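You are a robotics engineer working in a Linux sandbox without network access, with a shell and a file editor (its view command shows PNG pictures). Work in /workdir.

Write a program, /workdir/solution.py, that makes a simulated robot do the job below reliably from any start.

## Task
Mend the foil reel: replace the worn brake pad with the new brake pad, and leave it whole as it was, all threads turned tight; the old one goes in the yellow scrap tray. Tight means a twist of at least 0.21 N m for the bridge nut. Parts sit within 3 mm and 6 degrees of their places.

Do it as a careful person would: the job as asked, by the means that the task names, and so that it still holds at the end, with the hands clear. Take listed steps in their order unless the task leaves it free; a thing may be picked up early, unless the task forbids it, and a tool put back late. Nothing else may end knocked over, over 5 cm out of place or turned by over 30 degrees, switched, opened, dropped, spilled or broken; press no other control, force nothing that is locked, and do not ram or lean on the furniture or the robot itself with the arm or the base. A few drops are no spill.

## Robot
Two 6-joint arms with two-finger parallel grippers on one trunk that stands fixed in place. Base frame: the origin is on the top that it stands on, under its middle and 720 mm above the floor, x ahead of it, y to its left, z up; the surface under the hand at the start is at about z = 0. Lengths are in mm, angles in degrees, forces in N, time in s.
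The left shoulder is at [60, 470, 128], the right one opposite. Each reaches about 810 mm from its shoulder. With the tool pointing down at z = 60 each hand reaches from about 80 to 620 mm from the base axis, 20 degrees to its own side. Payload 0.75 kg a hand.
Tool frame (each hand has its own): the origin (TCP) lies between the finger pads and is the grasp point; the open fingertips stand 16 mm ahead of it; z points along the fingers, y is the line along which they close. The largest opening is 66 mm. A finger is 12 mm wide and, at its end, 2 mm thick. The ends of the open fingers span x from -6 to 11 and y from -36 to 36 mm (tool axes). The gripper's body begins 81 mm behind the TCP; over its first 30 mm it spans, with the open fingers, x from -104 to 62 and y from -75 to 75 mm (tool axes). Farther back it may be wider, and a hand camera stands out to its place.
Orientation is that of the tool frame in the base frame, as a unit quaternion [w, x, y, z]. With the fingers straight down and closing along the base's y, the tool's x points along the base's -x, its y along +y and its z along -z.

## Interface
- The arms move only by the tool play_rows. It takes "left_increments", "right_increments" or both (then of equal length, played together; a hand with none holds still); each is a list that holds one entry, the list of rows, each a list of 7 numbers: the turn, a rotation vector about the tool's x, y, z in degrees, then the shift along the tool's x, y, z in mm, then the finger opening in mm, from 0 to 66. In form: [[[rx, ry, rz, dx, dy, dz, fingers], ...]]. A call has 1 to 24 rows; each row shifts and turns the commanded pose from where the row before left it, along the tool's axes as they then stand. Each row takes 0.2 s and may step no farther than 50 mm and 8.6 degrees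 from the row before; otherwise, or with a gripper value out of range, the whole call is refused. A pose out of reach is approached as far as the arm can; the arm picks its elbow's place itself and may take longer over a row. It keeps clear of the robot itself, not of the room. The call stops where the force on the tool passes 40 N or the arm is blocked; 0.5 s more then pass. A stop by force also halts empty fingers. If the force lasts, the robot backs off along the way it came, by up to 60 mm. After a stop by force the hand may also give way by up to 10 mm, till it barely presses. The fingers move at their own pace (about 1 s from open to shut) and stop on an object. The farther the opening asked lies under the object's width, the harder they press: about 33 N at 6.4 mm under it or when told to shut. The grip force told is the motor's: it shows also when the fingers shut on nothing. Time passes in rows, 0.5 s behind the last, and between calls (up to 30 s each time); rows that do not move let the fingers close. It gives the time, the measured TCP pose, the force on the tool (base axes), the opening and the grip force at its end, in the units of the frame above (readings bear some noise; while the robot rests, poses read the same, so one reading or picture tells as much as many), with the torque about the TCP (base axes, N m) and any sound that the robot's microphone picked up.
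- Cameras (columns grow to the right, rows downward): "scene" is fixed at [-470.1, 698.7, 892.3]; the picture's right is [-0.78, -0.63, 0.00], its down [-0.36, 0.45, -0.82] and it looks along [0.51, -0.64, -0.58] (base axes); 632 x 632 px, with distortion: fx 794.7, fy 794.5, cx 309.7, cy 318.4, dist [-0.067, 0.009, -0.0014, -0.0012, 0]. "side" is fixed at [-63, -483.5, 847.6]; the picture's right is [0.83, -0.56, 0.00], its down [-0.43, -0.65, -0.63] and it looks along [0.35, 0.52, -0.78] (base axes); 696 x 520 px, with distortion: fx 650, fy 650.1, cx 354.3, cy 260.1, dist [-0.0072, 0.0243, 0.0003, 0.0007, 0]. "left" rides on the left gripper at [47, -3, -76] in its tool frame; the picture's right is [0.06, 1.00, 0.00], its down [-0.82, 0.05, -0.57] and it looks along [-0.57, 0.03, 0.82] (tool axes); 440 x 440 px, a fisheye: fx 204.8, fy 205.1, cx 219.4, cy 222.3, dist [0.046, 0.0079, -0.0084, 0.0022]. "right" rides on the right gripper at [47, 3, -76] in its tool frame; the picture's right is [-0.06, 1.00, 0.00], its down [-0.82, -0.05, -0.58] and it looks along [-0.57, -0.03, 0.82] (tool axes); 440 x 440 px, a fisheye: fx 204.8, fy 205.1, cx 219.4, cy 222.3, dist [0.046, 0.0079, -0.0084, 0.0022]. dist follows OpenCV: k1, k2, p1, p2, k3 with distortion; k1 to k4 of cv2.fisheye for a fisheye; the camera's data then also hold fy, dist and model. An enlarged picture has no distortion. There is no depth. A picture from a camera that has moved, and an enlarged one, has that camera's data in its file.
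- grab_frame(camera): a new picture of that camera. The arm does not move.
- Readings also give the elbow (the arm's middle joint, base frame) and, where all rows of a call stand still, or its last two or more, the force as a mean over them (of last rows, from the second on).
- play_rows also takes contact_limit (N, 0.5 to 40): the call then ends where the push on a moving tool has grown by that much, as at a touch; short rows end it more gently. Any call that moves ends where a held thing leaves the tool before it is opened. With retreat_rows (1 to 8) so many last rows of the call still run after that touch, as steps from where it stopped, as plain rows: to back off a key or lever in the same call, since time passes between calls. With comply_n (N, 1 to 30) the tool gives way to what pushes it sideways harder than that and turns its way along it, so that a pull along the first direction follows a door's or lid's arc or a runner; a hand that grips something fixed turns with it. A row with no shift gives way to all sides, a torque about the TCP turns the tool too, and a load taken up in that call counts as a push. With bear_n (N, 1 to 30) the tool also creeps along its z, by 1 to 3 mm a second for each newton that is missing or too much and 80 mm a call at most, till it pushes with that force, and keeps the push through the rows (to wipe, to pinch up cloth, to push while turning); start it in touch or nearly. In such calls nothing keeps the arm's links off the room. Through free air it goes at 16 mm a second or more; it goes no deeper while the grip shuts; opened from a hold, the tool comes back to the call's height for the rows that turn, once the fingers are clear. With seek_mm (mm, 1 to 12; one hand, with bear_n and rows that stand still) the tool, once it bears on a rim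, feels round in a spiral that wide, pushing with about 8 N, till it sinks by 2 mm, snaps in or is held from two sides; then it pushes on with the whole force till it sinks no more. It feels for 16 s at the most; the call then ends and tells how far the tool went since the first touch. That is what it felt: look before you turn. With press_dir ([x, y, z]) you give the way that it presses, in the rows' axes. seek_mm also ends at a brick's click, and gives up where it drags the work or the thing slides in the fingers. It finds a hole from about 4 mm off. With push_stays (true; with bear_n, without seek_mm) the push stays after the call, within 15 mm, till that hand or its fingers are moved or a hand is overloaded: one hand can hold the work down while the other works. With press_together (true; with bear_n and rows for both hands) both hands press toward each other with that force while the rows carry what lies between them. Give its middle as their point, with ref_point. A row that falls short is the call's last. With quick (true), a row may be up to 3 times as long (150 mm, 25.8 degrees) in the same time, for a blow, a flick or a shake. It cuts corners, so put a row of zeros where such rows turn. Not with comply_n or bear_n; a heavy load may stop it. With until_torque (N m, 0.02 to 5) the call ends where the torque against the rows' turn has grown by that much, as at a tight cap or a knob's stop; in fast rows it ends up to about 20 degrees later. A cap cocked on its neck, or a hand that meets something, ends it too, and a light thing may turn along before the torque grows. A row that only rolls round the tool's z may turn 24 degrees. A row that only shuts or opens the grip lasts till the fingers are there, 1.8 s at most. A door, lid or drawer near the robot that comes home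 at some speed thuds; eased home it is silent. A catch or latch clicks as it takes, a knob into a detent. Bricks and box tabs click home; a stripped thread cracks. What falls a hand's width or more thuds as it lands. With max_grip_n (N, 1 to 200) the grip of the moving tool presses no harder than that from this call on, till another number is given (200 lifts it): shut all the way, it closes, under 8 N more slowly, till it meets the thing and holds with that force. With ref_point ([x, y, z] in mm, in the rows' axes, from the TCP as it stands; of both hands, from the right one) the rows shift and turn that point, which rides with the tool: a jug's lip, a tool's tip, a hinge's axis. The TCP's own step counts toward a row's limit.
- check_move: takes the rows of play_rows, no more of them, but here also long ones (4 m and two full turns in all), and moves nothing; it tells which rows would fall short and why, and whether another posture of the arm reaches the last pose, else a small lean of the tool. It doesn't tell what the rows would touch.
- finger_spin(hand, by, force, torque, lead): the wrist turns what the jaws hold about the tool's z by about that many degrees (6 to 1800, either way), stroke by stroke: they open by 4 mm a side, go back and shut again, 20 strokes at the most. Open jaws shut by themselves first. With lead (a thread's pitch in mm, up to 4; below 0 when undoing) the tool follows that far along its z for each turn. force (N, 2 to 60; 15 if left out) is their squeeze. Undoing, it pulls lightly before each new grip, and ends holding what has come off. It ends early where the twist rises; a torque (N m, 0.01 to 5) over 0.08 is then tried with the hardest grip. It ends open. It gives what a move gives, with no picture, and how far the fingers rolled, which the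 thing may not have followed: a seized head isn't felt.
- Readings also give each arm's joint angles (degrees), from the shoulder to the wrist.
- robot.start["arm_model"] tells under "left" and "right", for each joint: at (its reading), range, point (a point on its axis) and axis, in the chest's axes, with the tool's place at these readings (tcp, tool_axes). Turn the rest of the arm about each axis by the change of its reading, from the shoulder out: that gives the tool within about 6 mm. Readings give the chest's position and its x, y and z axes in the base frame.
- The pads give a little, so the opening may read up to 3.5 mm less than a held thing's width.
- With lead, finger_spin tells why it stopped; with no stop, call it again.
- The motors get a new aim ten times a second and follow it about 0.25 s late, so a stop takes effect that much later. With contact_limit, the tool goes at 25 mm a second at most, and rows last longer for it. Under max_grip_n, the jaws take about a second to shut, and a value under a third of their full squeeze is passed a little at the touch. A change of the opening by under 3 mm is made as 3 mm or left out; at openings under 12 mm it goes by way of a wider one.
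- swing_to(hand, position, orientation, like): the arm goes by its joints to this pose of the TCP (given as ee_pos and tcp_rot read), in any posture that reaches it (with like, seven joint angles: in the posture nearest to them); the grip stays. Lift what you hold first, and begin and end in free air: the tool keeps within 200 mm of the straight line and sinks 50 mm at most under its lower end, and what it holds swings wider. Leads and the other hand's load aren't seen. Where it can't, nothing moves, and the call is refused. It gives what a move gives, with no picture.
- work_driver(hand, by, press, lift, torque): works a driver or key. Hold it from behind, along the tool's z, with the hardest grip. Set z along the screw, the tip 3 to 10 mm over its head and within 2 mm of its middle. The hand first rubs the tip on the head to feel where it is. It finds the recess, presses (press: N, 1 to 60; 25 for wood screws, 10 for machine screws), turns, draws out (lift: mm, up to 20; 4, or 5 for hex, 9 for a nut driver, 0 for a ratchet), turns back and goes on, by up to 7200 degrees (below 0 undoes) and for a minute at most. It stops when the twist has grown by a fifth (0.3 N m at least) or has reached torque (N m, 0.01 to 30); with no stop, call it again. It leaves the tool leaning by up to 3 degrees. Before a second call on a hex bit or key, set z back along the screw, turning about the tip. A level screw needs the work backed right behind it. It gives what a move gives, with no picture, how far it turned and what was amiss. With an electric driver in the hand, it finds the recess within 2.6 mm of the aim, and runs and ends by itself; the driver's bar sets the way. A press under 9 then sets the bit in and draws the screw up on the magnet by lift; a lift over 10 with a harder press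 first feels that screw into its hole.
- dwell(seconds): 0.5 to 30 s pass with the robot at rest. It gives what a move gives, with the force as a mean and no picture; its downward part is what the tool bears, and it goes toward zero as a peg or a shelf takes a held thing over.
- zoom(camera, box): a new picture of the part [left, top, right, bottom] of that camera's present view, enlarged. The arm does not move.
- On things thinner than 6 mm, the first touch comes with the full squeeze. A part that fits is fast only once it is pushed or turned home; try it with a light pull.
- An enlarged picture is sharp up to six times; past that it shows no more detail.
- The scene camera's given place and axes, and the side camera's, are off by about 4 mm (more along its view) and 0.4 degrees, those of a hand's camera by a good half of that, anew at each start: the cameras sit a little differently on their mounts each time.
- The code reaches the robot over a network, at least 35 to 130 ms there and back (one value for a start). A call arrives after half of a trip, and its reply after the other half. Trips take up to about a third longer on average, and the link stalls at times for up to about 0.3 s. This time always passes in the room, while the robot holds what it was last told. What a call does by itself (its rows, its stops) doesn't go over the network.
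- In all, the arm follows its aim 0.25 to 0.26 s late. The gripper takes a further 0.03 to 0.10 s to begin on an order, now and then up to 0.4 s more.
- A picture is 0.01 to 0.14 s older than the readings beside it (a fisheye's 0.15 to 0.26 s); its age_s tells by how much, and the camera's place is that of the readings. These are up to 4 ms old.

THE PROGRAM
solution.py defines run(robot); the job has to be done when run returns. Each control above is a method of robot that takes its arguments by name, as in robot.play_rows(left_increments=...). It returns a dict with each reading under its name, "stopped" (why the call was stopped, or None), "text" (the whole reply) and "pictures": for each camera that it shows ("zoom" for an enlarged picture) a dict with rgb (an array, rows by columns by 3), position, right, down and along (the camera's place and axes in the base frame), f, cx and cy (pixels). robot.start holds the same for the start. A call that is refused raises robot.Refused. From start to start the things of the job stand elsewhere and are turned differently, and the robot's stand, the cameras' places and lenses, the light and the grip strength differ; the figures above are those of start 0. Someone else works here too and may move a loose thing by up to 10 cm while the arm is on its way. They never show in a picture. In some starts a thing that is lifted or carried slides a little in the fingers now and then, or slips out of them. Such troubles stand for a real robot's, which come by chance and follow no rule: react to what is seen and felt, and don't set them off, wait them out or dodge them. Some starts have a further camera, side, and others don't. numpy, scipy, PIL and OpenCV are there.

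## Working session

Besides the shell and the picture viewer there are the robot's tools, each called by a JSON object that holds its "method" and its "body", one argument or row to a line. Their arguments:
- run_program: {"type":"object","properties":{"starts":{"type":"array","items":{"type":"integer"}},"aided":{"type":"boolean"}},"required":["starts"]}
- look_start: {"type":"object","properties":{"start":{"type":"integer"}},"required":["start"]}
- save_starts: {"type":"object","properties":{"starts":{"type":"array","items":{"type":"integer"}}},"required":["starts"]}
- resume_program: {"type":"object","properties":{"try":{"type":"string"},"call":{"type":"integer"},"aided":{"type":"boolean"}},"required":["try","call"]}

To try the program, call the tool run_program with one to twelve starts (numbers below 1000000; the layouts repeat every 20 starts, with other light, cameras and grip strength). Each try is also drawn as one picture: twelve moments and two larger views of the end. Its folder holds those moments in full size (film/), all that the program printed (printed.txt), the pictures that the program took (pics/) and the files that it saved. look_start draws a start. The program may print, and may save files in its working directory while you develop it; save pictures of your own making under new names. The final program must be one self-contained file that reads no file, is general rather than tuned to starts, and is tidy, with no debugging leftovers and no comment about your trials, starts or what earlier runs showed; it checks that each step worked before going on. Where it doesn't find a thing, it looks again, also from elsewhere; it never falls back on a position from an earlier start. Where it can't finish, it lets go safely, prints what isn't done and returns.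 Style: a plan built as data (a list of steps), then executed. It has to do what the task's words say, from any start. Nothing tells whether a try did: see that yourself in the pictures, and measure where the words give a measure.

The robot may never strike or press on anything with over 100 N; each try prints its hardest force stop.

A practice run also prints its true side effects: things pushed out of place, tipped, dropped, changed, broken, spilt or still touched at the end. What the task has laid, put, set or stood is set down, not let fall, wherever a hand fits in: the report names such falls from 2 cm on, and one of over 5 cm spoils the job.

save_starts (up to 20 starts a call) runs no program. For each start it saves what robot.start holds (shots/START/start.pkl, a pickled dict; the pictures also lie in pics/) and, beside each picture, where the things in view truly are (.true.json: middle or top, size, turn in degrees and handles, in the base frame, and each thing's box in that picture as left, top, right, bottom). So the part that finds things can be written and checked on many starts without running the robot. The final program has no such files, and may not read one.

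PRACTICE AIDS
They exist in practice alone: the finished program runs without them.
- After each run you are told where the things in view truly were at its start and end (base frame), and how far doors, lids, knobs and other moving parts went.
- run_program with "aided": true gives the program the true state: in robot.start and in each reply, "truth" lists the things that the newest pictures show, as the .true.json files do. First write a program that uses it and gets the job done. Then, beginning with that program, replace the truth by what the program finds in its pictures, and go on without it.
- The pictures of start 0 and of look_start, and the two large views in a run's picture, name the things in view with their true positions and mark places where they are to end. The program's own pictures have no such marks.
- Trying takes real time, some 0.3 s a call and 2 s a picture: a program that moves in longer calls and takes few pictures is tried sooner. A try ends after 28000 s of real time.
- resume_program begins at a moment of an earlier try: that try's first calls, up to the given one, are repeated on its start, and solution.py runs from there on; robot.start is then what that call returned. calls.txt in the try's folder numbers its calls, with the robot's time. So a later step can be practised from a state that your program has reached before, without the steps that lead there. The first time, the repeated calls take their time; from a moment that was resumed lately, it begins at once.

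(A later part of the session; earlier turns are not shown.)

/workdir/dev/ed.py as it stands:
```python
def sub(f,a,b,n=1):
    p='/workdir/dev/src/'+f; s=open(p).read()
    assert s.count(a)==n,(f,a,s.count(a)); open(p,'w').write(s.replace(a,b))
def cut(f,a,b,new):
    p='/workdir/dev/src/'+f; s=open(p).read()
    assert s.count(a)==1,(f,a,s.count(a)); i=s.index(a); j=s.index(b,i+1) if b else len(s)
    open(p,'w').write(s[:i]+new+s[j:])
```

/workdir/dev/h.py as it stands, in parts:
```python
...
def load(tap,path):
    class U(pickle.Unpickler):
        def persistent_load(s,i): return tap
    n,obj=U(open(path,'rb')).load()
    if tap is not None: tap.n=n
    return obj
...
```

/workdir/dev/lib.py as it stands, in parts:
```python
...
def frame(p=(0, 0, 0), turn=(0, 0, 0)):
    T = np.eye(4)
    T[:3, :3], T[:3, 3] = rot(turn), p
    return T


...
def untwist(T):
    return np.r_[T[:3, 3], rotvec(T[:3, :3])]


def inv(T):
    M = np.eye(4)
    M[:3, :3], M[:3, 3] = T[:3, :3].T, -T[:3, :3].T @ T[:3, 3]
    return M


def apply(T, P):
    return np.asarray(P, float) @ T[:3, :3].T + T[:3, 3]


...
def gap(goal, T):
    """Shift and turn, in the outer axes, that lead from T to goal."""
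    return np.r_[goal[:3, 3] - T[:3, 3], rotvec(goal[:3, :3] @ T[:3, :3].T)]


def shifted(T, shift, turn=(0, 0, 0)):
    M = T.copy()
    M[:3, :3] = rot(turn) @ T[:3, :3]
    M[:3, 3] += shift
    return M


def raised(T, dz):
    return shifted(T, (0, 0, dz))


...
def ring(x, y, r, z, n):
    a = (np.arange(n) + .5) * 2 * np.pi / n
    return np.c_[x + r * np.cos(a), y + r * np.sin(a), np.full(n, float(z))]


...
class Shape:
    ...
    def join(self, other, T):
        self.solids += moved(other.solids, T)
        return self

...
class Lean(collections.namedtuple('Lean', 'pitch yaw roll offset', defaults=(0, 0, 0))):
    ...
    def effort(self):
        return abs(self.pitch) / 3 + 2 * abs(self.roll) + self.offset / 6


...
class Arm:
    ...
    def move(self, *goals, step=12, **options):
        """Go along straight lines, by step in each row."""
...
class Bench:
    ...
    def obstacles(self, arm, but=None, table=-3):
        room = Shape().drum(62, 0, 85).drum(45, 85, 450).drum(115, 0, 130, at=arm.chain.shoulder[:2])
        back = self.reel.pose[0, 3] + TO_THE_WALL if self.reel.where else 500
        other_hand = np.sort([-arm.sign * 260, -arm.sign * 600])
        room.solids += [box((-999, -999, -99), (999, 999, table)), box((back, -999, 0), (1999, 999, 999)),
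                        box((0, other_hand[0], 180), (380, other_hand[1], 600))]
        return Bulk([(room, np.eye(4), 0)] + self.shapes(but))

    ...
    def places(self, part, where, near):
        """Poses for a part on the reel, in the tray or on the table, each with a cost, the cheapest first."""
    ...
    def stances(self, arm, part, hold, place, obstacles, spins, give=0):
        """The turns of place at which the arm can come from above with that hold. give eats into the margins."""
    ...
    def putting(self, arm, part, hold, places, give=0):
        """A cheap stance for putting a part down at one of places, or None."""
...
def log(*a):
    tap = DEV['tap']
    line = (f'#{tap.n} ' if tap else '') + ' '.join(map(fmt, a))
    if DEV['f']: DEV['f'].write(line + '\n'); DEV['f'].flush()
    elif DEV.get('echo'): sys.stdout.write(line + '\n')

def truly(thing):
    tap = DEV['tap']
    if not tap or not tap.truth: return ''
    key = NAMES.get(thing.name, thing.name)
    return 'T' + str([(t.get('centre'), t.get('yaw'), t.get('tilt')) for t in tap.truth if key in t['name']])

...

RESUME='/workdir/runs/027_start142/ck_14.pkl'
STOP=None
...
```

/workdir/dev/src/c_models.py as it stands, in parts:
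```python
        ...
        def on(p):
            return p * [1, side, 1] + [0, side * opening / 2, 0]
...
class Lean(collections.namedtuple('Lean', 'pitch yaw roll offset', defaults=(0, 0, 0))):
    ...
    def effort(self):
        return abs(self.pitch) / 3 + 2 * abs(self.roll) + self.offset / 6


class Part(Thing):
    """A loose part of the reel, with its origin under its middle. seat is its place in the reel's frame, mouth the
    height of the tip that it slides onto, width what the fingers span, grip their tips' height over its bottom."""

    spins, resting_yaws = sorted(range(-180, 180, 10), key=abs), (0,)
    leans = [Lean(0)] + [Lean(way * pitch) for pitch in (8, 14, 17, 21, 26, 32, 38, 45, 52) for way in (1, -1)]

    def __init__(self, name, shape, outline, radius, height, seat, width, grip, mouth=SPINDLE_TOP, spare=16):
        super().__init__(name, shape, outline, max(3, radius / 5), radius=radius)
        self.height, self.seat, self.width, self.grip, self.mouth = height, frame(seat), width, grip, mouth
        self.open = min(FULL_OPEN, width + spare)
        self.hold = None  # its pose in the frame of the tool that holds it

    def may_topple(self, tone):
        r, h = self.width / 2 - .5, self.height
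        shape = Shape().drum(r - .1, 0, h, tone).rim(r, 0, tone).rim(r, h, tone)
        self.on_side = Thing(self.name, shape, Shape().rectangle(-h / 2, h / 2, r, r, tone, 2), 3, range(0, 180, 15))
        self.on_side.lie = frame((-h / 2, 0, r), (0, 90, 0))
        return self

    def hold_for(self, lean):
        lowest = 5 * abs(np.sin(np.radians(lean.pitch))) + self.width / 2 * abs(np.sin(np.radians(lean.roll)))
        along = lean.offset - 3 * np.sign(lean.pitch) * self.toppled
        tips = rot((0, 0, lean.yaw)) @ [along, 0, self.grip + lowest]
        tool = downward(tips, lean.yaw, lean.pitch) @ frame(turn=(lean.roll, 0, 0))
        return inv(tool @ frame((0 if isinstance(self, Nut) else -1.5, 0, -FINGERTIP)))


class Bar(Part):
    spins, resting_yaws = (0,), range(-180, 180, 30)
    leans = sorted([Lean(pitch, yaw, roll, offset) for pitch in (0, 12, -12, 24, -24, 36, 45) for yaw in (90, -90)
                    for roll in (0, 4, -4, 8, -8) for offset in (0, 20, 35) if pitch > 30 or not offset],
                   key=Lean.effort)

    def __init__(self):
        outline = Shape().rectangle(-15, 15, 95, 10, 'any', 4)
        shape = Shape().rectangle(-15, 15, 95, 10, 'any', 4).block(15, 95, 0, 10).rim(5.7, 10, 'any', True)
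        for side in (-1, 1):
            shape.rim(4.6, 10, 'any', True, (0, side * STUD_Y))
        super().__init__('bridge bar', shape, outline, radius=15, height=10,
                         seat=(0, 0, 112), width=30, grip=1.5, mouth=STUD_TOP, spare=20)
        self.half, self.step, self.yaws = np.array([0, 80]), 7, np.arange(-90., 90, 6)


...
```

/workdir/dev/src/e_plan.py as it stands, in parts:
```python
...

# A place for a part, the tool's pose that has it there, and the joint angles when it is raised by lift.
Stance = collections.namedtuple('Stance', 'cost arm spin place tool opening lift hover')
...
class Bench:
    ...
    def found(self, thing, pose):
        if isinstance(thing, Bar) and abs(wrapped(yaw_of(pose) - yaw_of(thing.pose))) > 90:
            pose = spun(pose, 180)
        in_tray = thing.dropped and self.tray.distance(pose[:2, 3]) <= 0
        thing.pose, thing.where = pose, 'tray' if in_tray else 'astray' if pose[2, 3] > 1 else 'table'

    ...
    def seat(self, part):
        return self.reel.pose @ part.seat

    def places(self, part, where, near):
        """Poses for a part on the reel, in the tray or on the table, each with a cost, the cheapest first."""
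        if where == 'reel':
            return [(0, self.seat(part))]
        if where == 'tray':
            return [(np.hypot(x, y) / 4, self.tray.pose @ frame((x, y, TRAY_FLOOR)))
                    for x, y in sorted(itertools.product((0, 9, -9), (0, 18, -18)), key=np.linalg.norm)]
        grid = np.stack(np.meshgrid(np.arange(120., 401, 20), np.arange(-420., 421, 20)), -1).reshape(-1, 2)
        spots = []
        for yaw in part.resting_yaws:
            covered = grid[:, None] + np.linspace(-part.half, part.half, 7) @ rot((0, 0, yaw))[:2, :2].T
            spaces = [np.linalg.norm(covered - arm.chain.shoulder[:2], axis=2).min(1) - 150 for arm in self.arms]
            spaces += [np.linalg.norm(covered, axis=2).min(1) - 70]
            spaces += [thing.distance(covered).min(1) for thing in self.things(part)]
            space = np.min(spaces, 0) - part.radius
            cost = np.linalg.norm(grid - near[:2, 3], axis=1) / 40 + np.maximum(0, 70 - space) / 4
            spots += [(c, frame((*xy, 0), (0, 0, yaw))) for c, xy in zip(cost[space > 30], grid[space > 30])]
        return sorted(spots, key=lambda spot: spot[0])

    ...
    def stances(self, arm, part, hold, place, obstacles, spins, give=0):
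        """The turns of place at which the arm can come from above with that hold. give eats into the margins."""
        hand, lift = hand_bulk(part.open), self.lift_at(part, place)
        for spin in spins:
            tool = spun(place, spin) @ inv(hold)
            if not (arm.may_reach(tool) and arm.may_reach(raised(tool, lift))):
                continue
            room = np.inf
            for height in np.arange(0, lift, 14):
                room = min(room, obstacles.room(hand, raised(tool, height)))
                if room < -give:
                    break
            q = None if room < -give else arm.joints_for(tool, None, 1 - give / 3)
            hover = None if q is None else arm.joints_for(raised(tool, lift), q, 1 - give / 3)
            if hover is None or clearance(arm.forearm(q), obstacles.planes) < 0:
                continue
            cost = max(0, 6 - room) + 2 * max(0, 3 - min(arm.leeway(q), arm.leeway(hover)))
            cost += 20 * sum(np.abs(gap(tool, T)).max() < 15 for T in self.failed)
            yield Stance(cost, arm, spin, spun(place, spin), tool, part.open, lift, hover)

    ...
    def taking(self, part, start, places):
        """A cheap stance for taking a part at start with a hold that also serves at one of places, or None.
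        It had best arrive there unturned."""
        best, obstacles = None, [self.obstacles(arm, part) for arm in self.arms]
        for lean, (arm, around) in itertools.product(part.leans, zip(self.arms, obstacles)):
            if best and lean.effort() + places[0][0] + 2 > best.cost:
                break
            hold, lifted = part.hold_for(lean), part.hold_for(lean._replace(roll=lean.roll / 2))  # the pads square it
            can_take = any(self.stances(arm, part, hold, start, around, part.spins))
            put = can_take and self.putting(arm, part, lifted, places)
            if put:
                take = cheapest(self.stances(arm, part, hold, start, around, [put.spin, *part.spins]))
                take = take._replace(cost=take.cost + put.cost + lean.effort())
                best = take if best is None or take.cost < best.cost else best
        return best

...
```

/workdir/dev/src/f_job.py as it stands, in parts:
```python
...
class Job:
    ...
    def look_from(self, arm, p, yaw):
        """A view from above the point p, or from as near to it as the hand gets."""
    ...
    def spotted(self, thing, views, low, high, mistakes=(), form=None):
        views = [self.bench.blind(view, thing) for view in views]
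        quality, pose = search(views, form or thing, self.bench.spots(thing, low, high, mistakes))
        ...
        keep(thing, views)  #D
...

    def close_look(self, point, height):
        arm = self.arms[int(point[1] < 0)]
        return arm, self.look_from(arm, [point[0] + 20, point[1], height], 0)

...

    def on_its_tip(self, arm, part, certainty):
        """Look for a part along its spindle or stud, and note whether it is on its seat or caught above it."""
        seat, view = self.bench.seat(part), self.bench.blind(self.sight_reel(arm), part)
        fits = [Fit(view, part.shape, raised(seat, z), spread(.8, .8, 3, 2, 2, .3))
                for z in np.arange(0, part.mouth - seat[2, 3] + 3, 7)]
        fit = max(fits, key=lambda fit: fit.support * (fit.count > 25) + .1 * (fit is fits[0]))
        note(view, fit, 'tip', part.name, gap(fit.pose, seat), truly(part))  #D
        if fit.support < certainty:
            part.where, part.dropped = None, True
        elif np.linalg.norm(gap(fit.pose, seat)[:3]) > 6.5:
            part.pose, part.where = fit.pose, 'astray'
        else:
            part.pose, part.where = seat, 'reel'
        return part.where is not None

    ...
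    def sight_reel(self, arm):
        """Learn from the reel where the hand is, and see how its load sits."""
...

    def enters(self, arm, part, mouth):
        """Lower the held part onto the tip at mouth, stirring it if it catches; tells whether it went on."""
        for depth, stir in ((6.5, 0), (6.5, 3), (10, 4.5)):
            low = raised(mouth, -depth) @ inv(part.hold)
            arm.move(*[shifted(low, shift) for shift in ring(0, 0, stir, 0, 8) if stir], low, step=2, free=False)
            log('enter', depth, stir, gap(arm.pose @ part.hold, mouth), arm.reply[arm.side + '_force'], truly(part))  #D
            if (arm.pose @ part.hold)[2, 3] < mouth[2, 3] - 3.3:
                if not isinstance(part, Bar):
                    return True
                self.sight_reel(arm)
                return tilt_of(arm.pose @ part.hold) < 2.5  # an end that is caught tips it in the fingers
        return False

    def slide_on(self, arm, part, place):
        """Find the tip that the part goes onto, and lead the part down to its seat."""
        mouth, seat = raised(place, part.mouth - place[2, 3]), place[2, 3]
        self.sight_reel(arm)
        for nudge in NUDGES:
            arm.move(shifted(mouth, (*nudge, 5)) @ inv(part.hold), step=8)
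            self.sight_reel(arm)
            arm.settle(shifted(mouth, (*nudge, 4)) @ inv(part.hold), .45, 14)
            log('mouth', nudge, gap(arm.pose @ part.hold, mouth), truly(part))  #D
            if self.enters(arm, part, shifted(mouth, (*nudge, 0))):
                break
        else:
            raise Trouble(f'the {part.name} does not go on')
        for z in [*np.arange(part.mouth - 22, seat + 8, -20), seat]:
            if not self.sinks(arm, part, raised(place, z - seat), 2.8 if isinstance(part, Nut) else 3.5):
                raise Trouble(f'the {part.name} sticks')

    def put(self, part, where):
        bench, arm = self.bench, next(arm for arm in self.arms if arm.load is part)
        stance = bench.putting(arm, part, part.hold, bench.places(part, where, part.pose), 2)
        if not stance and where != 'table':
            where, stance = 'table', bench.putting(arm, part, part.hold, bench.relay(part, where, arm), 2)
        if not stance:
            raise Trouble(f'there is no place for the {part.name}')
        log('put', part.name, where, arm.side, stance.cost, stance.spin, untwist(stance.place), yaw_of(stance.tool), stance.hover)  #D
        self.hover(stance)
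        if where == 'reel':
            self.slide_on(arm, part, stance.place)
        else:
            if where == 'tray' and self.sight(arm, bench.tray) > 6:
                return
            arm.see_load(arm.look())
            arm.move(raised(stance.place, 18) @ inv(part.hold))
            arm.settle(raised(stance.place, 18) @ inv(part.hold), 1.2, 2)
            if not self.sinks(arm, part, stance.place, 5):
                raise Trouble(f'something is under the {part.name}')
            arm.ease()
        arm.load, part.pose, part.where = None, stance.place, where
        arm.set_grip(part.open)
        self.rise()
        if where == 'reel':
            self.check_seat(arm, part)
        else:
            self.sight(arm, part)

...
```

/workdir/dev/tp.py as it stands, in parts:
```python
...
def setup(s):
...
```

```bash
cd /workdir; cat dev/en.py; python dev/en.py runs/023* runs/024* runs/026* runs/027* 2>&1 | tail -60; grep -n "bridge bar" runs/027_start142/log.txt | head -60
```

```text
import glob,re,sys,collections
S=collections.defaultdict(list)
for f in sorted(sum([glob.glob(f'/workdir/runs/{p}_*/log.txt') for p in sys.argv[1:]],[])):
    r=f.split('/')[-2][1:].replace('start',''); cur=None
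    for l in open(f):
        m=re.match(r'#(\d+) put (.*) reel (\w+) ',l)
        if m: cur=[r+'#'+m[1]]; S[m[2].replace('left ','').replace('right ','')].append(cur)
        m=re.match(r'#\d+ enter (\S+) (\S+) \[(\S+) (\S+) (\S+)',l)
        if m: cur.append(f's{float(m[2]):.0f}({m[3]},{m[4]},{m[5]})')
for k,v in S.items():
    print(k,len(v),collections.Counter(len(c)-1 for c in v))
    for c in v:
        if len(c)>2: print('   ',' '.join(c))
117:#268 ===== 3 ('bring', 'bridge bar', 'table') t 335.00 599.60 cpu 53.79
118:#268 take bridge bar left 42.77 0 85.24 36.76 [74.9 2.2 106.7 26.0 37.8 145.1]
122:#280 clamp bridge bar 30.30 29.20
123:#282 load bridge bar [-0.1 -1.3 -0.9 -3.4 0.3 -3.0] [136.5 -1.5 143.0 -2.8 0.8 -2.5] T[([127.0, 2.0, 148.0], -92.0, 5)] sup 0.73 n 155
124:#282 put bridge bar table left 9.78 0 [360.0 320.0 0.0 -0.0 -0.0 -120.0] -31.39 [31.4 21.8 93.2 -5.6 94.9 1.1]
126:#285 load bridge bar [-0.1 -0.2 -1.6 0.5 0.1 -0.9] [356.8 315.4 67.6 -1.7 -1.6 -120.6] T[([350.0, 316.0, 73.0], 150.0, 3)] sup 0.76 n 155
128:#293 sight bridge bar [0.5 -0.2 0.3 0.1 0.1 0.3] [360.5 319.8 0.3 -0.0 0.2 -119.7] T[([353.0, 320.0, 5.0], 151.0, 0)] sup 0.84 n 163
295:#578 ===== 14 ('bring', 'bridge bar', 'reel') t 1046.60 1011.90 cpu 81.40
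296:#578 take bridge bar left 32.72 0 -34.45 36.89 [32.4 24.1 91.6 -7.2 97.9 -0.7]
298:#582 sight bridge bar [2.1 -1.3 0.1 -0.1 -0.2 0.2] [362.6 318.6 0.4 0.1 -0.1 -119.5] T[([353.0, 320.0, 5.0], 151.0, 0)] sup 0.84 n 163
299:#584 sight bridge bar [-0.1 0.1 -0.2 -0.2 -0.1 -0.0] [362.5 318.6 0.3 0.0 -0.3 -119.5] T[([353.0, 320.0, 5.0], 151.0, 0)] sup 0.82 n 163
301:#592 clamp bridge bar 30.30 31.00
302:#594 load bridge bar [0.2 0.6 0.3 0.3 0.2 -3.9] [362.0 315.7 67.1 -0.0 0.2 -123.7] T[([353.0, 317.0, 71.0], 147.0, 3)] sup 0.74 n 155
303:#594 put bridge bar table left 1.41 0 [120.0 200.0 0.0 0.0 0.0 -90.0] -0.86 [59.4 6.0 119.3 27.4 79.1 48.0]
305:#596 load bridge bar [-0.1 0.1 -0.2 -0.0 0.2 0.1] [119.6 200.3 65.7 1.4 0.3 -89.9] T[([110.0, 204.0, 70.0], -180.0, 4)] sup 0.80 n 155
307:#604 sight bridge bar [0.8 1.3 0.5 0.0 -0.2 -0.3] [120.8 201.3 0.5 0.2 -0.2 -90.3] T[([111.0, 204.0, 5.0], 180.0, 0)] sup 0.83 n 163
308:#604 take bridge bar left 32.70 0 -4.99 36.55 [60.4 6.8 117.7 25.3 80.6 46.3]
309:#606 sight bridge bar [0.2 -0.3 -0.2 -0.0 -0.0 0.0] [121.0 201.1 0.3 0.2 -0.2 -90.3] T[([111.0, 204.0, 5.0], 180.0, 0)] sup 0.83 n 163
310:#608 sight bridge bar [-0.5 -0.1 -0.0 -0.0 -0.0 -0.1] [120.5 200.9 0.2 0.2 -0.3 -90.4] T[([111.0, 204.0, 5.0], 180.0, 0)] sup 0.83 n 163
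312:#614 clamp bridge bar 30.30 31.50
313:#616 load bridge bar [0.1 -0.1 -0.3 -0.1 0.1 -2.4] [120.1 201.7 68.9 0.2 0.3 -92.6] T[([110.0, 205.0, 73.0], 178.0, 2)] sup 0.80 n 155
314:#616 put bridge bar table left 0.81 0 [120.0 200.0 0.0 0.0 0.0 -90.0] -2.34 [59.9 6.2 118.5 26.5 79.7 47.6]
315:#618 load bridge bar [-0.0 0.0 0.0 0.0 0.1 -0.1] [119.9 199.7 68.9 0.3 0.5 -90.4] T[([111.0, 203.0, 74.0], 180.0, 2)] sup 0.81 n 155
317:#626 sight bridge bar [-0.2 -0.7 0.7 0.1 -0.3 -0.2] [119.8 199.3 0.7 0.3 -0.1 -90.2] T[([110.0, 202.0, 5.0], 180.0, 0)] sup 0.82 n 163
318:#626 take bridge bar left 32.52 0 -4.85 36.54 [60.8 7.1 117.4 25.5 80.6 46.8]
319:#628 sight bridge bar [0.2 -0.5 -0.5 -0.1 0.1 0.0] [120.0 198.8 0.2 0.2 -0.1 -90.2] T[([110.0, 202.0, 5.0], 180.0, 0)] sup 0.83 n 163
320:#630 sight bridge bar [-0.4 0.2 -0.2 -0.2 -0.1 -0.1] [119.5 199.0 0.0 0.2 -0.3 -90.2] T[([110.0, 202.0, 5.0], 180.0, 0)] sup 0.82 n 163
322:#636 clamp bridge bar 30.30 31.40
323:#638 load bridge bar [0.1 -0.0 0.3 0.3 0.1 -2.7] [115.8 200.7 68.2 1.1 0.5 -92.7] T[([106.0, 204.0, 73.0], 177.0, 2)] sup 0.79 n 155
324:#638 put bridge bar table left 1.40 0 [120.0 200.0 0.0 0.0 0.0 -90.0] -2.02 [59.6 6.4 118.7 26.9 79.7 47.5]
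325:#640 load bridge bar [0.0 -0.0 0.1 0.1 0.1 -0.1] [118.7 199.6 67.8 0.6 0.3 -90.1] T[([110.0, 203.0, 73.0], -180.0, 2)] sup 0.81 n 155
327:#647 sight bridge bar [-0.6 0.6 0.7 -0.1 -0.1 -0.2] [119.4 200.6 0.7 0.1 -0.2 -90.2] T[([110.0, 203.0, 5.0], 180.0, 0)] sup 0.83 n 163
328:#647 take bridge bar left 32.45 0 -4.94 36.60 [60.6 6.8 117.8 25.6 80.5 46.4]
329:#649 sight bridge bar [-0.4 -0.5 -0.6 0.1 -0.1 -0.0] [119.0 200.0 0.1 0.2 -0.2 -90.3] T[([110.0, 203.0, 5.0], 180.0, 0)] sup 0.83 n 163
330:#651 sight bridge bar [-0.2 -0.0 -0.1 -0.3 0.0 -0.1] [118.8 200.0 0.1 0.0 -0.4 -90.3] T[([110.0, 203.0, 5.0], 180.0, 0)] sup 0.82 n 163
332:#656 clamp bridge bar 30.30 31.20
333:#658 load bridge bar [0.1 0.7 -0.5 0.3 0.1 -2.4] [114.3 203.9 67.5 0.2 0.4 -93.4] T[([105.0, 207.0, 72.0], 177.0, 2)] sup 0.79 n 155
334:#658 put bridge bar table left 0.66 0 [120.0 200.0 0.0 0.0 0.0 -90.0] -2.34 [59.8 6.3 118.6 26.8 79.9 47.5]
335:#660 load bridge bar [-0.0 -0.0 0.1 0.0 0.1 -0.1] [118.6 201.4 69.6 0.2 0.7 -90.3] T[([109.0, 204.0, 74.0], 180.0, 2)] sup 0.80 n 155
337:#668 sight bridge bar [1.1 1.7 0.5 0.0 -0.1 -0.2] [121.1 201.7 0.5 0.1 -0.1 -90.2] T[([111.0, 204.0, 5.0], -180.0, 0)] sup 0.83 n 163
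338:#668 take bridge bar left 32.63 0 -4.88 36.63 [60.3 6.8 117.7 25.4 80.7 46.3]
339:#670 sight bridge bar [-0.1 -0.3 -0.3 0.0 -0.0 0.0] [120.9 201.3 0.3 0.2 -0.1 -90.2] T[([111.0, 204.0, 5.0], -180.0, 0)] sup 0.83 n 163
340:#672 sight bridge bar [-0.3 -0.1 -0.1 -0.1 -0.1 -0.0] [120.6 201.2 0.2 0.1 -0.2 -90.2] T[([111.0, 204.0, 5.0], -180.0, 0)] sup 0.83 n 163
342:#678 clamp bridge bar 30.30 31.30
343:#680 load bridge bar [0.1 -1.1 0.0 -0.1 0.1 -2.4] [120.9 201.0 68.3 0.2 -0.3 -92.5] T[([111.0, 204.0, 73.0], 178.0, 1)] sup 0.80 n 154
344:#680 put bridge bar table left 1.14 0 [120.0 200.0 0.0 0.0 0.0 -90.0] -2.35 [59.7 6.3 118.5 26.5 79.7 47.5]
345:#682 load bridge bar [-0.0 0.0 0.1 0.0 0.1 -0.0] [122.1 197.9 69.9 0.4 -0.4 -89.9] T[([113.0, 201.0, 74.0], -180.0, 1)] sup 0.81 n 155
347:#690 sight bridge bar [0.7 -0.9 0.5 0.1 -0.2 -0.7] [120.7 199.1 0.5 0.2 -0.1 -90.7] T[([111.0, 202.0, 5.0], 179.0, 0)] sup 0.82 n 163
348:#690 take bridge bar left 32.68 0 -5.41 36.56 [60.8 7.3 117.1 25.3 80.9 46.3]
349:#692 sight bridge bar [-0.2 0.0 -0.3 -0.1 -0.1 -0.1] [120.5 199.1 0.2 0.2 -0.2 -90.8] T[([111.0, 202.0, 5.0], 179.0, 0)] sup 0.83 n 163
350:#694 sight bridge bar [-0.4 -0.3 -0.1 -0.1 0.0 0.0] [120.1 198.8 0.1 0.1 -0.3 -90.8] T[([111.0, 202.0, 5.0], 179.0, 0)] sup 0.83 n 163
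352:#701 clamp bridge bar 30.30 31.40
353:#702 PRINT bring bridge bar reel: the left arm was stopped in row 7 (left hand): the held thing left the tool
354:#709 search bridge bar 4 False 0.80 [119.7 198.2 0.0 0.0 0.0 84.1] T[([110.0, 202.0, 5.0], 174.0, 0)]
355:#711 search bridge bar 1 False 0.83 [119.8 198.5 0.0 0.0 0.0 84.1] T[([110.0, 202.0, 5.0], 174.0, 0)]
356:#711 take bridge bar left 33.15 0 -10.66 36.76 [62.2 8.7 115.2 23.6 82.7 43.6]
357:#713 sight bridge bar [-0.7 -0.3 -0.1 0.1 -0.1 -0.0] [119.1 198.2 -0.1 0.1 0.0 -96.0] T[([110.0, 202.0, 5.0], 174.0, 0)] sup 0.82 n 163
358:#715 sight bridge bar [-0.4 0.1 0.5 -0.1 -0.2 -0.0] [118.7 198.3 0.4 0.2 -0.2 -96.0] T[([110.0, 202.0, 5.0], 174.0, 0)] sup 0.83 n 163
360:#722 clamp bridge bar 29.90 30.50
361:#724 load bridge bar [0.1 -1.3 -0.5 -0.6 -0.0 -1.5] [117.7 198.0 68.3 -0.1 -0.1 -97.4] T[([108.0, 201.0, 73.0], 173.0, 1)] sup 0.80 n 155
```

```bash
cd /workdir; python dev/en.py 023 024 026 027 2>&1 | tail -60; grep -n "put bridge bar reel" -A12 runs/023_start102/log.txt runs/023_start119/log.txt runs/023_start115/log.txt runs/027_start155/log.txt runs/027_start159/log.txt | cut -c1-200
```

```text
new pad 22 Counter({1: 17, 2: 3, 3: 2})
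    23_112#303 s0(3.2,-1.4,-1.6) s3(2.9,-0.7,-2.9) s4(2.5,-0.1,-7.7)
    23_115#432 s0(1.2,-0.6,-1.3) s3(-1.4,-0.1,-5.3)
    23_119#438 s0(0.2,-1.1,-1.5) s3(-1.8,-1.0,-4.0)
    27_150#311 s0(0.2,0.5,-1.0) s3(-2.1,0.2,-2.2) s4(-3.1,0.8,-8.4)
    27_159#400 s0(-0.1,-0.2,-3.0) s3(-1.5,-0.3,-5.2)
hub 21 Counter({1: 17, 2: 3, 3: 1})
    23_112#336 s0(1.0,0.6,-2.1) s3(0.9,0.8,-8.4)
    23_115#465 s0(1.5,3.4,-0.3) s3(0.5,3.9,-0.1) s4(0.1,-0.5,-10.3)
    27_157#361 s0(0.2,-0.9,-3.0) s3(-0.4,-0.5,-8.2)
    27_159#430 s0(-0.6,0.7,-3.2) s3(-0.6,0.6,-8.1)
foil roll 21 Counter({1: 12, 2: 5, 3: 2, 4: 2})
    23_100#382 s0(0.2,0.9,-2.2) s3(0.3,2.1,-4.7)
    23_102#512 s0(0.1,-1.2,-2.9) s3(-0.6,-1.1,-8.0)
    23_112#372 s0(1.2,-2.8,0.6) s3(1.9,-4.6,-0.6) s4(0.0,-1.2,-11.6)
    23_114#416 s0(-0.8,1.3,0.5) s3(0.1,0.0,0.5) s4(0.8,-0.2,0.3) s0(2.7,-0.0,-3.8)
    24_121#414 s0(0.2,2.2,-0.9) s3(-0.1,2.3,-0.9) s4(0.9,3.1,-0.9) s0(-0.1,-0.4,-6.2)
    24_124#372 s0(0.4,-1.1,-2.4) s3(-0.0,-0.6,-4.8)
    24_125#358 s0(-0.7,-0.3,-0.6) s3(0.5,0.5,-5.2)
    24_129#362 s0(1.0,2.3,-0.4) s3(0.4,-0.4,-4.1)
    27_155#464 s0(0.6,1.8,-0.5) s3(-1.3,0.4,-2.5) s4(-1.9,1.4,-5.9)
flange 23 Counter({1: 18, 0: 2, 2: 2, 3: 1})
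    27_142#525 s0(0.3,1.8,-2.5) s3(0.6,1.0,-6.6)
    27_150#414 s0(-0.5,0.4,-3.0) s3(-0.0,0.1,-6.3)
    27_157#422 s0(1.1,-0.5,-2.5) s3(-0.1,-0.7,-3.0) s4(-0.3,-0.4,-8.5)
spring 21 Counter({1: 16, 2: 5})
    23_112#430 s0(2.9,-1.5,0.5) s3(0.6,-0.3,-6.9)
    23_114#484 s0(-1.1,-1.0,-3.3) s3(0.1,-1.0,-4.3)
    23_115#572 s0(0.6,0.3,-2.3) s3(0.3,-0.7,-6.9)
    24_123#430 s0(0.1,-1.3,-2.9) s3(-0.0,-0.8,-7.4)
    24_125#421 s0(-0.5,2.7,-1.2) s3(0.0,0.7,-7.0)
bridge bar 25 Counter({1: 9, 2: 8, 0: 4, 4: 3, 3: 1})
    23_102#608 s0(0.2,-3.4,0.5) s3(0.6,-0.6,-6.1)
    23_112#467 s0(-0.7,0.0,-2.7) s3(-0.2,0.2,-7.2)
    23_115#606 s0(2.4,-3.9,0.3) s3(4.2,-3.1,0.3) s4(5.1,-5.6,0.3) s0(0.7,-0.5,-5.2)
    23_119#585 s0(-0.3,1.1,-3.3) s3(-0.4,0.5,-5.2)
    24_123#462 s0(-0.3,0.3,-2.0) s3(-0.1,0.3,-3.8)
    24_125#445 s0(0.8,-1.4,-0.2) s3(-0.1,-0.4,-7.1)
    27_142#724 s0(2.6,-2.5,0.3) s3(2.9,-3.1,0.5) s4(4.5,-3.7,0.7) s0(-0.9,-4.3,0.5)
    27_150#477 s0(0.0,0.3,-3.0) s3(-0.4,0.4,-5.9) s0(-0.5,-0.3,-6.1)
    27_153#469 s0(-0.3,1.7,-0.2) s3(-0.5,1.0,-7.2)
    27_155#552 s0(1.5,-2.2,0.0) s3(2.1,-4.4,0.1) s4(3.3,-4.7,-0.1) s0(0.2,-0.8,-9.9)
    27_158#470 s0(-0.8,-1.9,0.1) s3(-1.2,-0.9,-5.3)
    27_159#559 s0(1.0,2.3,-0.1) s3(-0.8,0.3,-6.7)
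nut 40 Counter({1: 37, 2: 2, 3: 1})
    23_114#647 s0(0.0,-0.6,-0.6) s3(-0.4,-1.5,-5.8)
    24_123#602 s0(-0.6,2.4,-0.7) s3(-0.1,-0.0,-5.9)
    24_125#567 s0(1.8,1.1,0.5) s3(1.7,0.5,0.4) s4(-0.6,0.3,-6.3)
runs/023_start102/log.txt:326:#608 put bridge bar reel left 5.06 0 [135.7 2.3 112.0 0.0 0.0 0.2] 88.49 [75.5 0.0 113.2 33.4 27.5 140.8]
runs/023_start102/log.txt-327-#608 way 1 1 [3, 2] [3.1, 11.0]
runs/023_start102/log.txt-328-#611 learn left [0.3 -0.2 0.7 -0.0 -0.1 0.0] sup 0.55 n 123
runs/023_start102/log.txt-329-#611 load bridge bar [-0.9 -0.2 -2.7 3.3 0.4 -0.8] [136.0 5.1 143.1 4.1 -0.3 -1.2] T[([130.0, 2.0, 148.0], -91.0, 5)] sup 0.78 n 146
runs/023_start102/log.txt-330-#613 learn left [-0.3 0.0 0.1 -0.0 0.0 0.1] sup 0.56 n 117
runs/023_start102/log.txt-331-#613 load bridge bar [0.1 0.1 -0.1 -0.2 -0.0 -0.1] [136.2 -0.6 142.2 -0.7 0.1 0.1] T[([130.0, -3.0, 148.0], -90.0, 4)] sup 0.80 n 147
runs/023_start102/log.txt-332-#619 mouth (0, 0) 0.61 [0.3 0.5 3.3 0.1 -0.4 -0.2] T[([130.0, 0.0, 144.0], -90.0, 3)]
runs/023_start102/log.txt-333-#620 enter 6.50 0 [0.2 -3.4 0.5 -0.8 0.2 -0.1] [-0.5, -0.4, 5.1] T[([130.0, -4.0, 141.0], -90.0, 4)]
runs/023_start102/log.txt-334-#621 enter 6.50 3 [0.6 -0.6 -6.1 -0.1 0.4 0.3] [3.5, -4.0, -2.9] T[([130.0, -1.0, 135.0], -90.0, 4)]
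runs/023_start102/log.txt-335-#622 learn left [0.3 0.0 0.1 0.0 -0.1 0.1] sup 0.52 n 106
runs/023_start102/log.txt-336-#622 load bridge bar [-0.0 0.1 -0.1 1.2 0.0 -0.5] [136.1 1.7 129.1 1.1 0.5 -0.2] T[([130.0, -1.0, 135.0], -90.0, 4)] sup 0.79 n 146
runs/023_start102/log.txt-337-#623 sink 112.00 3 [0.2 -1.3 6.2 -1.1 0.4 0.2] [0.3, 15.0, 12.4]
runs/023_start102/log.txt-338-#624 sink 112.00 8 [0.1 -1.2 0.1 -1.1 0.2 0.0] [0.0, 13.2, 6.8]
--
runs/023_start119/log.txt:332:#585 put bridge bar reel right 5.13 0 [131.8 -3.3 112.0 0.0 0.0 -0.0] -89.67 [75.6 -1.0 115.0 31.3 25.2 148.6]
runs/023_start119/log.txt-333-#585 way 1 2 [3, 7] [41.8, 11.0]
runs/023_start119/log.txt-334-#588 learn right [0.4 0.3 0.6 0.1 -0.1 -0.0] sup 0.77 n 117
runs/023_start119/log.txt-335-#588 load bridge bar [0.1 -0.0 0.1 -0.0 -0.1 0.1] [126.4 -4.6 158.9 2.1 -0.3 -0.4] T[([124.0, -2.0, 165.0], -90.0, 3)] sup 0.81 n 156
runs/023_start119/log.txt-336-#590 learn right [0.1 -0.0 0.2 -0.0 -0.0 0.1] sup 0.79 n 127
runs/023_start119/log.txt-337-#590 load bridge bar [0.0 0.0 0.1 -0.0 -0.0 0.0] [130.6 -2.9 140.4 0.1 0.1 0.4] T[([129.0, 0.0, 146.0], -90.0, 1)] sup 0.81 n 156
runs/023_start119/log.txt-338-#603 mouth (0, 0) 0.62 [-0.5 0.3 4.9 0.1 -0.1 -0.0] T[([131.0, 0.0, 146.0], -90.0, 1)]
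runs/023_start119/log.txt-339-#604 enter 6.50 0 [-0.3 1.1 -3.3 0.2 -0.2 0.1] [-1.3, -0.1, 4.1] T[([131.0, 0.0, 138.0], -90.0, 2)]
runs/023_start119/log.txt-340-#605 enter 6.50 3 [-0.4 0.5 -5.2 0.3 -0.5 0.1] [-0.2, -4.5, -1.1] T[([131.0, 0.0, 136.0], -90.0, 2)]
runs/023_start119/log.txt-341-#606 learn right [-0.0 -0.3 0.4 -0.0 0.1 0.1] sup 0.77 n 174
runs/023_start119/log.txt-342-#606 load bridge bar [-0.0 -0.4 -0.0 -2.5 -0.0 0.1] [132.3 -3.3 129.8 -2.1 -0.5 0.2] T[([131.0, 0.0, 136.0], -90.0, 2)] sup 0.79 n 150
runs/023_start119/log.txt-343-#607 sink 112.00 3 [-1.5 1.3 0.3 0.4 -0.4 0.7] [-0.5, 1.8, 0.6]
runs/023_start119/log.txt-344-#610 learn right [0.1 0.3 0.1 -0.0 0.1 0.0] sup 0.76 n 332
--
runs/023_start115/log.txt:325:#606 put bridge bar reel left 1.72 0 [133.3 58.1 112.0 0.0 0.0 0.0] 88.32 [73.9 -6.6 116.6 20.3 39.6 149.9]
runs/023_start115/log.txt-326-#606 way 1 2 [4, 4] [33.5, 11.0]
runs/023_start115/log.txt-327-#608 learn left [-0.5 -0.2 0.4 0.0 0.0 -0.1] sup 0.60 n 133
runs/023_start115/log.txt-328-#608 load bridge bar [-0.1 0.0 -0.1 0.0 -0.1 -0.0] [131.1 59.0 150.0 0.1 -0.3 0.3] T[([128.0, 51.0, 155.0], -90.0, 1)] sup 0.79 n 155
runs/023_start115/log.txt-329-#610 learn left [-0.1 0.2 0.3 0.0 0.0 -0.0] sup 0.58 n 138
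runs/023_start115/log.txt-330-#610 load bridge bar [0.0 0.0 0.0 -0.0 -0.1 -0.0] [132.7 58.6 139.4 0.0 -0.5 0.1] T[([130.0, 50.0, 145.0], -90.0, 0)] sup 0.79 n 155
runs/023_start115/log.txt-331-#614 mouth (0, 0) 0.40 [0.4 -0.1 3.5 0.2 -0.0 -0.2] T[([131.0, 50.0, 144.0], -90.0, 1)]
runs/023_start115/log.txt-332-#615 enter 6.50 0 [2.4 -3.9 0.3 -1.1 -0.6 0.1] [-1.1, 2.7, 7.2] T[([132.0, 46.0, 141.0], -90.0, 0)]
runs/023_start115/log.txt-333-#616 enter 6.50 3 [4.2 -3.1 0.3 -0.9 -0.5 0.7] [3.4, -6.7, -0.1] T[([134.0, 47.0, 141.0], -90.0, 1)]
runs/023_start115/log.txt-334-#617 enter 10 4.50 [5.1 -5.6 0.3 -1.5 -0.6 0.5] [3.5, -7.0, 4.3] T[([135.0, 44.0, 141.0], -91.0, 1)]
runs/023_start115/log.txt-335-#619 learn left [-0.3 -0.1 0.1 -0.0 0.0 -0.0] sup 0.56 n 137
runs/023_start115/log.txt-336-#619 load bridge bar [-0.0 0.2 0.2 1.3 -0.1 -1.0] [135.1 57.3 141.4 1.2 -0.4 -0.5] T[([132.0, 49.0, 147.0], -91.0, 2)] sup 0.80 n 153
runs/023_start115/log.txt-337-#628 mouth (0, 0) 0.44 [-0.0 -0.4 3.9 -0.1 -0.0 -0.0] T[([130.0, 49.0, 145.0], -90.0, 2)]
--
runs/027_start155/log.txt:302:#552 put bridge bar reel left 3.35 0 [128.3 50.4 112.0 0.0 0.0 -0.2] 89.51 [74.7 -10.0 125.6 29.3 24.4 140.6]
runs/027_start155/log.txt-303-#552 way 1 2 [4, 3] [35.9, 11.0]
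runs/027_start155/log.txt-304-#555 learn left [0.0 -0.5 0.3 -0.1 -0.1 -0.1] sup 0.59 n 118
runs/027_start155/log.txt-305-#555 load bridge bar [-0.0 -0.0 -0.4 -0.2 -0.0 -0.1] [121.5 58.3 137.7 1.4 0.4 -0.1] T[([124.0, 58.0, 143.0], -90.0, 2)] sup 0.80 n 148
runs/027_start155/log.txt-306-#557 learn left [-0.2 -0.0 -0.0 -0.0 -0.0 -0.0] sup 0.66 n 161
runs/027_start155/log.txt-307-#557 load bridge bar [-0.0 0.0 0.0 0.0 0.0 0.0] [127.7 49.2 140.7 0.0 0.2 -0.1] T[([130.0, 49.0, 146.0], -90.0, 0)] sup 0.78 n 148
runs/027_start155/log.txt-308-#565 mouth (0, 0) [-0.3 -0.0 4.1 0.1 0.0 0.0] T[([130.0, 51.0, 145.0], -90.0, 0)]
runs/027_start155/log.txt-309-#566 enter 6.50 0 [1.5 -2.2 0.0 -0.6 -0.6 -0.3] [-0.9, 8.2, 11.4] T[([132.0, 48.0, 141.0], -90.0, 0)]
runs/027_start155/log.txt-310-#567 enter 6.50 3 [2.1 -4.4 0.1 -1.0 -0.4 -0.0] [3.3, -6.5, -0.1] T[([132.0, 46.0, 141.0], -90.0, 0)]
runs/027_start155/log.txt-311-#568 enter 10 4.50 [3.3 -4.7 -0.1 -1.8 -0.8 0.0] [3.0, -6.6, 1.7] T[([134.0, 46.0, 141.0], -90.0, 1)]
runs/027_start155/log.txt-312-#570 learn left [0.2 -0.2 0.2 -0.1 -0.1 0.1] sup 0.63 n 158
runs/027_start155/log.txt-313-#570 load bridge bar [-0.0 0.1 -0.0 1.2 -0.0 -0.4] [128.5 50.8 141.8 1.2 0.0 -0.8] T[([130.0, 51.0, 148.0], -91.0, 1)] sup 0.79 n 145
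runs/027_start155/log.txt-314-#577 mouth (0, 0) [-0.0 0.3 3.9 0.2 -0.2 0.1] T[([130.0, 50.0, 145.0], -90.0, 0)]
--
runs/027_start159/log.txt:299:#559 put bridge bar reel right 3.78 0 [137.2 1.7 112.0 0.0 0.0 -0.1] -88.33 [74.9 -1.5 115.1 33.4 26.6 145.4]
runs/027_start159/log.txt-300-#559 way 1 2 [5, 8] [42.3, 11.0]
runs/027_start159/log.txt-301-#562 learn right [0.3 0.5 0.4 0.1 -0.1 0.0] sup 0.78 n 119
runs/027_start159/log.txt-302-#562 load bridge bar [0.1 -0.1 0.1 -0.0 -0.1 0.1] [131.5 -3.0 151.3 0.4 0.1 0.9] T[([124.0, -5.0, 157.0], -89.0, 1)] sup 0.80 n 143
runs/027_start159/log.txt-303-#564 learn right [0.5 -0.3 0.2 -0.0 -0.1 0.0] sup 0.75 n 134
runs/027_start159/log.txt-304-#564 load bridge bar [-0.0 -0.0 0.0 -0.0 -0.1 -0.0] [136.9 2.9 139.6 0.4 -1.0 0.8] T[([130.0, 1.0, 145.0], -89.0, 0)] sup 0.80 n 143
runs/027_start159/log.txt-305-#568 mouth (0, 0) [-0.2 0.1 4.2 -0.1 0.0 0.3] T[([131.0, -1.0, 145.0], -90.0, 1)]
runs/027_start159/log.txt-306-#569 enter 6.50 0 [1.0 2.3 -0.1 0.9 -0.3 0.0] [0.6, -1.2, 6.3] T[([132.0, 1.0, 141.0], -90.0, 1)]
runs/027_start159/log.txt-307-#570 enter 6.50 3 [-0.8 0.3 -6.7 0.2 -0.1 -0.4] [-0.8, -4.6, -1.0] T[([130.0, -1.0, 134.0], -90.0, 2)]
runs/027_start159/log.txt-308-#571 learn right [0.0 -0.1 0.1 -0.0 0.0 -0.0] sup 0.78 n 129
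runs/027_start159/log.txt-309-#571 load bridge bar [0.1 -0.3 0.2 -1.1 -0.1 0.7] [137.6 0.8 128.9 -1.0 -0.2 0.4] T[([130.0, -1.0, 134.0], -90.0, 1)] sup 0.80 n 139
runs/027_start159/log.txt-310-#572 sink 112.00 3 [-1.0 0.4 -0.3 0.3 -0.4 -0.0] [0.6, 0.2, 5.9]
runs/027_start159/log.txt-311-#575 learn right [-0.1 0.5 0.3 0.0 0.1 0.0] sup 0.74 n 316
```

```bash
cd /workdir; cp -r dev/src dev/src_030; cat > /tmp/e1.py <<'EOF'
import sys; sys.path.insert(0,'/workdir/dev')
from ed import *
sub('c_models.py',"return abs(self.pitch) / 3 + 2 * abs(self.roll) + self.offset / 6","return abs(self.pitch) / 3 + abs(self.roll) + (self.offset / 15) ** 2")
sub('c_models.py',"for offset in (0, 20, 35) if pitch","for offset in (0, 25, 50, 70) if pitch")
sub('c_models.py',"""    spins, resting_yaws = sorted(range(-180, 180, 10), key=abs), (0,)
""","""    spins, resting_yaws, cants = sorted(range(-180, 180, 10), key=abs), (0,), (0,)
""")
sub('c_models.py',"""class Bar(Part):
    spins, resting_yaws = (0,), range(-180, 180, 30)
""","""class Bar(Part):
    \"\"\"Its holes have play enough for it to go on canted about its length, where a hand can't bring it level.\"\"\"

    spins, resting_yaws, cants = (0,), range(-180, 180, 30), (0, 2, -2, 4, -4, 5.5, -5.5)
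""")
sub('e_plan.py',"return [(0, self.seat(part))]","return [(cant ** 2 / 2, self.seat(part) @ frame(turn=(0, cant, 0))) for cant in part.cants]")
sub('e_plan.py',"part.hold_for(lean._replace(roll=lean.roll / 2))  # the pads square it","part.hold_for(lean._replace(roll=0))  # the pads square it")
cut('f_job.py',"    def enters(self","    def slide_on(",'''    def enters(self, arm, part, mouth):
        """Lower the held part onto the tip at mouth, stirring it if it catches; tells whether it went on."""
        aim = mouth
        for depth, stir in ((6.5, 0), (6.5, 3), (10, 4.5)):
            low = raised(aim, -depth) @ inv(part.hold)
            arm.move(*[shifted(low, shift) for shift in ring(0, 0, stir, 0, 8) if stir], low, step=2, free=False)
            x, y, z = gap(arm.pose @ part.hold, mouth)[:3]
            log('enter', depth, stir, gap(arm.pose @ part.hold, mouth), arm.reply[arm.side + '_force'], truly(part))  #D
            if z < -3.3:
                if not isinstance(part, Bar):
                    return True
                self.sight_reel(arm)
                return abs(gap(arm.pose @ part.hold, mouth)[3]) < 2.5  # an end that is caught tips it in the fingers
            if z > -1.2:
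                aim = shifted(aim, (-x, -y, 0))  # a leaning hand skids as it presses
        return False

''')
sub('f_job.py',"        if not stance and where != 'table':\n            where, stance","        if where != 'table' and (not stance or stance.cost > 2 * FAILURE):\n            where, stance")
sub('e_plan.py',"cost += 20 * sum(","cost += FAILURE * sum(")
sub('e_plan.py',"# A place for a part, the tool's","FAILURE = 20  # what it adds to the cost of a stance that it has been tried in vain\n\n# A place for a part, the tool's")
cut('f_job.py',"    def close_look(","    def on_its_tip(",'''    def close_look(self, point, height, yaw=0):
        arm = self.arms[int(point[1] < 0)]
        return arm, self.look_from(arm, apply(frame((*point, height), (0, 0, yaw)), (20, 0, 0)), yaw)

    def borne_out(self, thing, pose):
        """Whether a look from close by shows a thing near pose; in doubt, look from other sides."""
        xy = pose[:2, 3]
        for yaw in (0, -50, 50):
            _, view = self.close_look(xy, 105 + thing.half.max(), yaw)
            quality, pose = self.spotted(thing, [view], xy - 25, xy + 25)
            if thing.on_side:
                lying, place = self.spotted(thing, [view], xy - 25, xy + 25, form=thing.on_side)
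                quality, pose = max((quality, pose), (lying - .12, place), key=first)
            if quality > .55:
                self.bench.found(thing, pose)
            if not .38 < quality <= .55:
                break
        return quality > .55

''')
EOF
python /tmp/e1.py; python dev/build.py lib; cat dev/lf.py; (time python dev/tp.py 2 19 15) 2>&1 | grep -v "nut\|spring\|flange\|roll  *t\|hub\|pad"
```

```text
import sys,glob; sys.path.insert(0,'/workdir/dev')
from x1 import *
def truth(s):
    d={}
    for f in glob.glob(f'/workdir/shots/{s}/**/*.true.json',recursive=True):
        t=json.load(open(f)); t=t if isinstance(t,list) else t.get('things',t)
        for o in t:
            if 'centre' in o or o['name'] not in d: d[o['name']]=o
    return d
def tpose(o,dy=90):
    c=o.get('centre',o.get('top')); return frame([c[0],c[1],0],(0,0,o['yaw']+dy))
def start(s): return pickle.load(open(f'/workdir/shots/{s}/start.pkl','rb'))
if __name__=='__main__':
    ims=[]
    for s,cam in ((0,'side'),(6,'side'),(5,'scene'),(17,'side'),(3,'scene'),(19,'side')):
        v=View(start(s)['pictures'][cam]); d=truth(s)
        f=Fit(v,whole_reel(),tpose(d['bridge bar']),spread(8,8,8,.4,.4,.4),WIDE); v.pose=tpose(d['bridge bar'])@inv(f.pose)@v.pose
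        T=tpose(d['leaflet']); im=np.clip(v.rgb,0,255).astype(np.uint8).copy(); print(s,f.support)
        for y in (-210,210):
            for x,z,c in ((-96.5,0,(255,0,0)),(96.5,0,(0,255,0)),(0,265,(0,0,255)),(40,265,(255,0,255))): cv2.circle(im,tuple(int(x) for x in v.pixels(apply(T,[x,y,z]))),3,c,-1)
        ims.append(im)
    montage(ims,3,'/workdir/pics/lf.png')
 2 bring bridge bar table     take r c31.0 yaw  -85 pitch  36 roll -6 at(130,0,-0) r23 | put r c14.0 yaw -115 pitch  36 roll -6 at(340,-420,-30) r32 1.6s
 2 bring foil roll reel       take l c 7.7 yaw   -0 pitch  17 roll  0 at(300,360,-0) r26 | put l c 2.0 yaw   -0 pitch  17 roll  0 at(130,0,-0) r22 0.7s
 2 bring bridge bar reel      take r c31.0 yaw -120 pitch  45 roll  0 at(340,-420,-30) r45 | put r c 7.0 yaw  -90 pitch  45 roll -2 at(130,0,-0) r30 2.0s
2 total 23s
19 bring bridge bar table     take l c30.9 yaw   85 pitch  36 roll  6 at(130,0,-0) r36 | put l c10.3 yaw  -35 pitch  36 roll  6 at(340,300,-120) r33 1.2s
19 bring foil roll reel       take l c 7.7 yaw   -0 pitch  17 roll  0 at(360,420,-0) r26 | put l c 2.0 yaw   -0 pitch  17 roll  0 at(130,0,-0) r28 0.9s
19 bring bridge bar reel      take l c38.3 yaw  -33 pitch  45 roll  3 at(340,300,-120) r29 | put l c 3.9 yaw   87 pitch  45 roll  3 at(130,0,-0) r36 1.7s
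19 total 21s
15 bring bridge bar table     take l c26.8 yaw   87 pitch  24 roll  7 at(130,50,-0) r36 | put l c11.0 yaw   57 pitch  24 roll  7 at(280,380,-30) r24 0.9s
15 bring foil roll reel       take r c 8.4 yaw  -50 pitch  21 roll  0 at(380,-280,-50) r23 | put r c 1.4 yaw  -20 pitch  21 roll  0 at(130,50,-0) r23 0.4s
15 bring bridge bar reel      take l c19.2 yaw   60 pitch  36 roll  0 at(280,380,-30) r26 | put l c 4.7 yaw   90 pitch  36 roll  0 at(130,50,-0) r24 1.8s
15 total 22s

real	1m6.912s
user	1m5.454s
sys	0m0.865s
```

```bash
cd /workdir; cat > dev/y4.py <<'EOF'
import sys; sys.path.insert(0,'/workdir/dev')
from tp import *
P=lambda *a: sys.stdout.write(' '.join(map(fmt,a))+'\n')
def show(job):
    b=job.bench; bar=b.parts['bridge bar']; res=[]
    for lean in Bar.leans:
        if lean.pitch<36: continue
        for arm in job.arms:
            ob=b.obstacles(arm,bar)
            t=list(b.stances(arm,bar,bar.hold_for(lean),bar.pose,ob,[0]))
            if not t: continue
            p=b.putting(arm,bar,bar.hold_for(lean._replace(roll=0)),b.places(bar,'reel',bar.pose))
            if p: res.append((t[0].cost+p.cost+lean.effort(),lean,arm.side,t[0].cost,p.cost,untwist(p.place)[4],p.hover))
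    for r in sorted(res,key=first)[:8]: P(*r)
n,job=H.load(None,'/workdir/runs/027_start142/ck_14.pkl'); show(job)
job=setup(19); b=job.bench
for p in b.parts.values():
    if 'nut' in p.name or 'pad' in p.name: p.where=None
b.parts['bridge bar'].pose=frame((340,300,0),(0,0,-120)); b.parts['bridge bar'].where='table'; P(); show(job)
EOF
python dev/y4.py
```

```text
38.32 Lean(pitch=45, yaw=90, roll=-4, offset=0) left 0.28 19.05 5.50 [75.0 -1.0 115.3 34.1 26.3 141.7]
42.58 Lean(pitch=45, yaw=90, roll=-8, offset=0) left 0.54 19.05 5.50 [75.0 -1.0 115.3 34.1 26.3 141.7]
44.13 Lean(pitch=36, yaw=90, roll=-8, offset=25) left 2.95 18.40 5.50 [74.6 -2.4 112.5 22.1 37.8 152.7]
```

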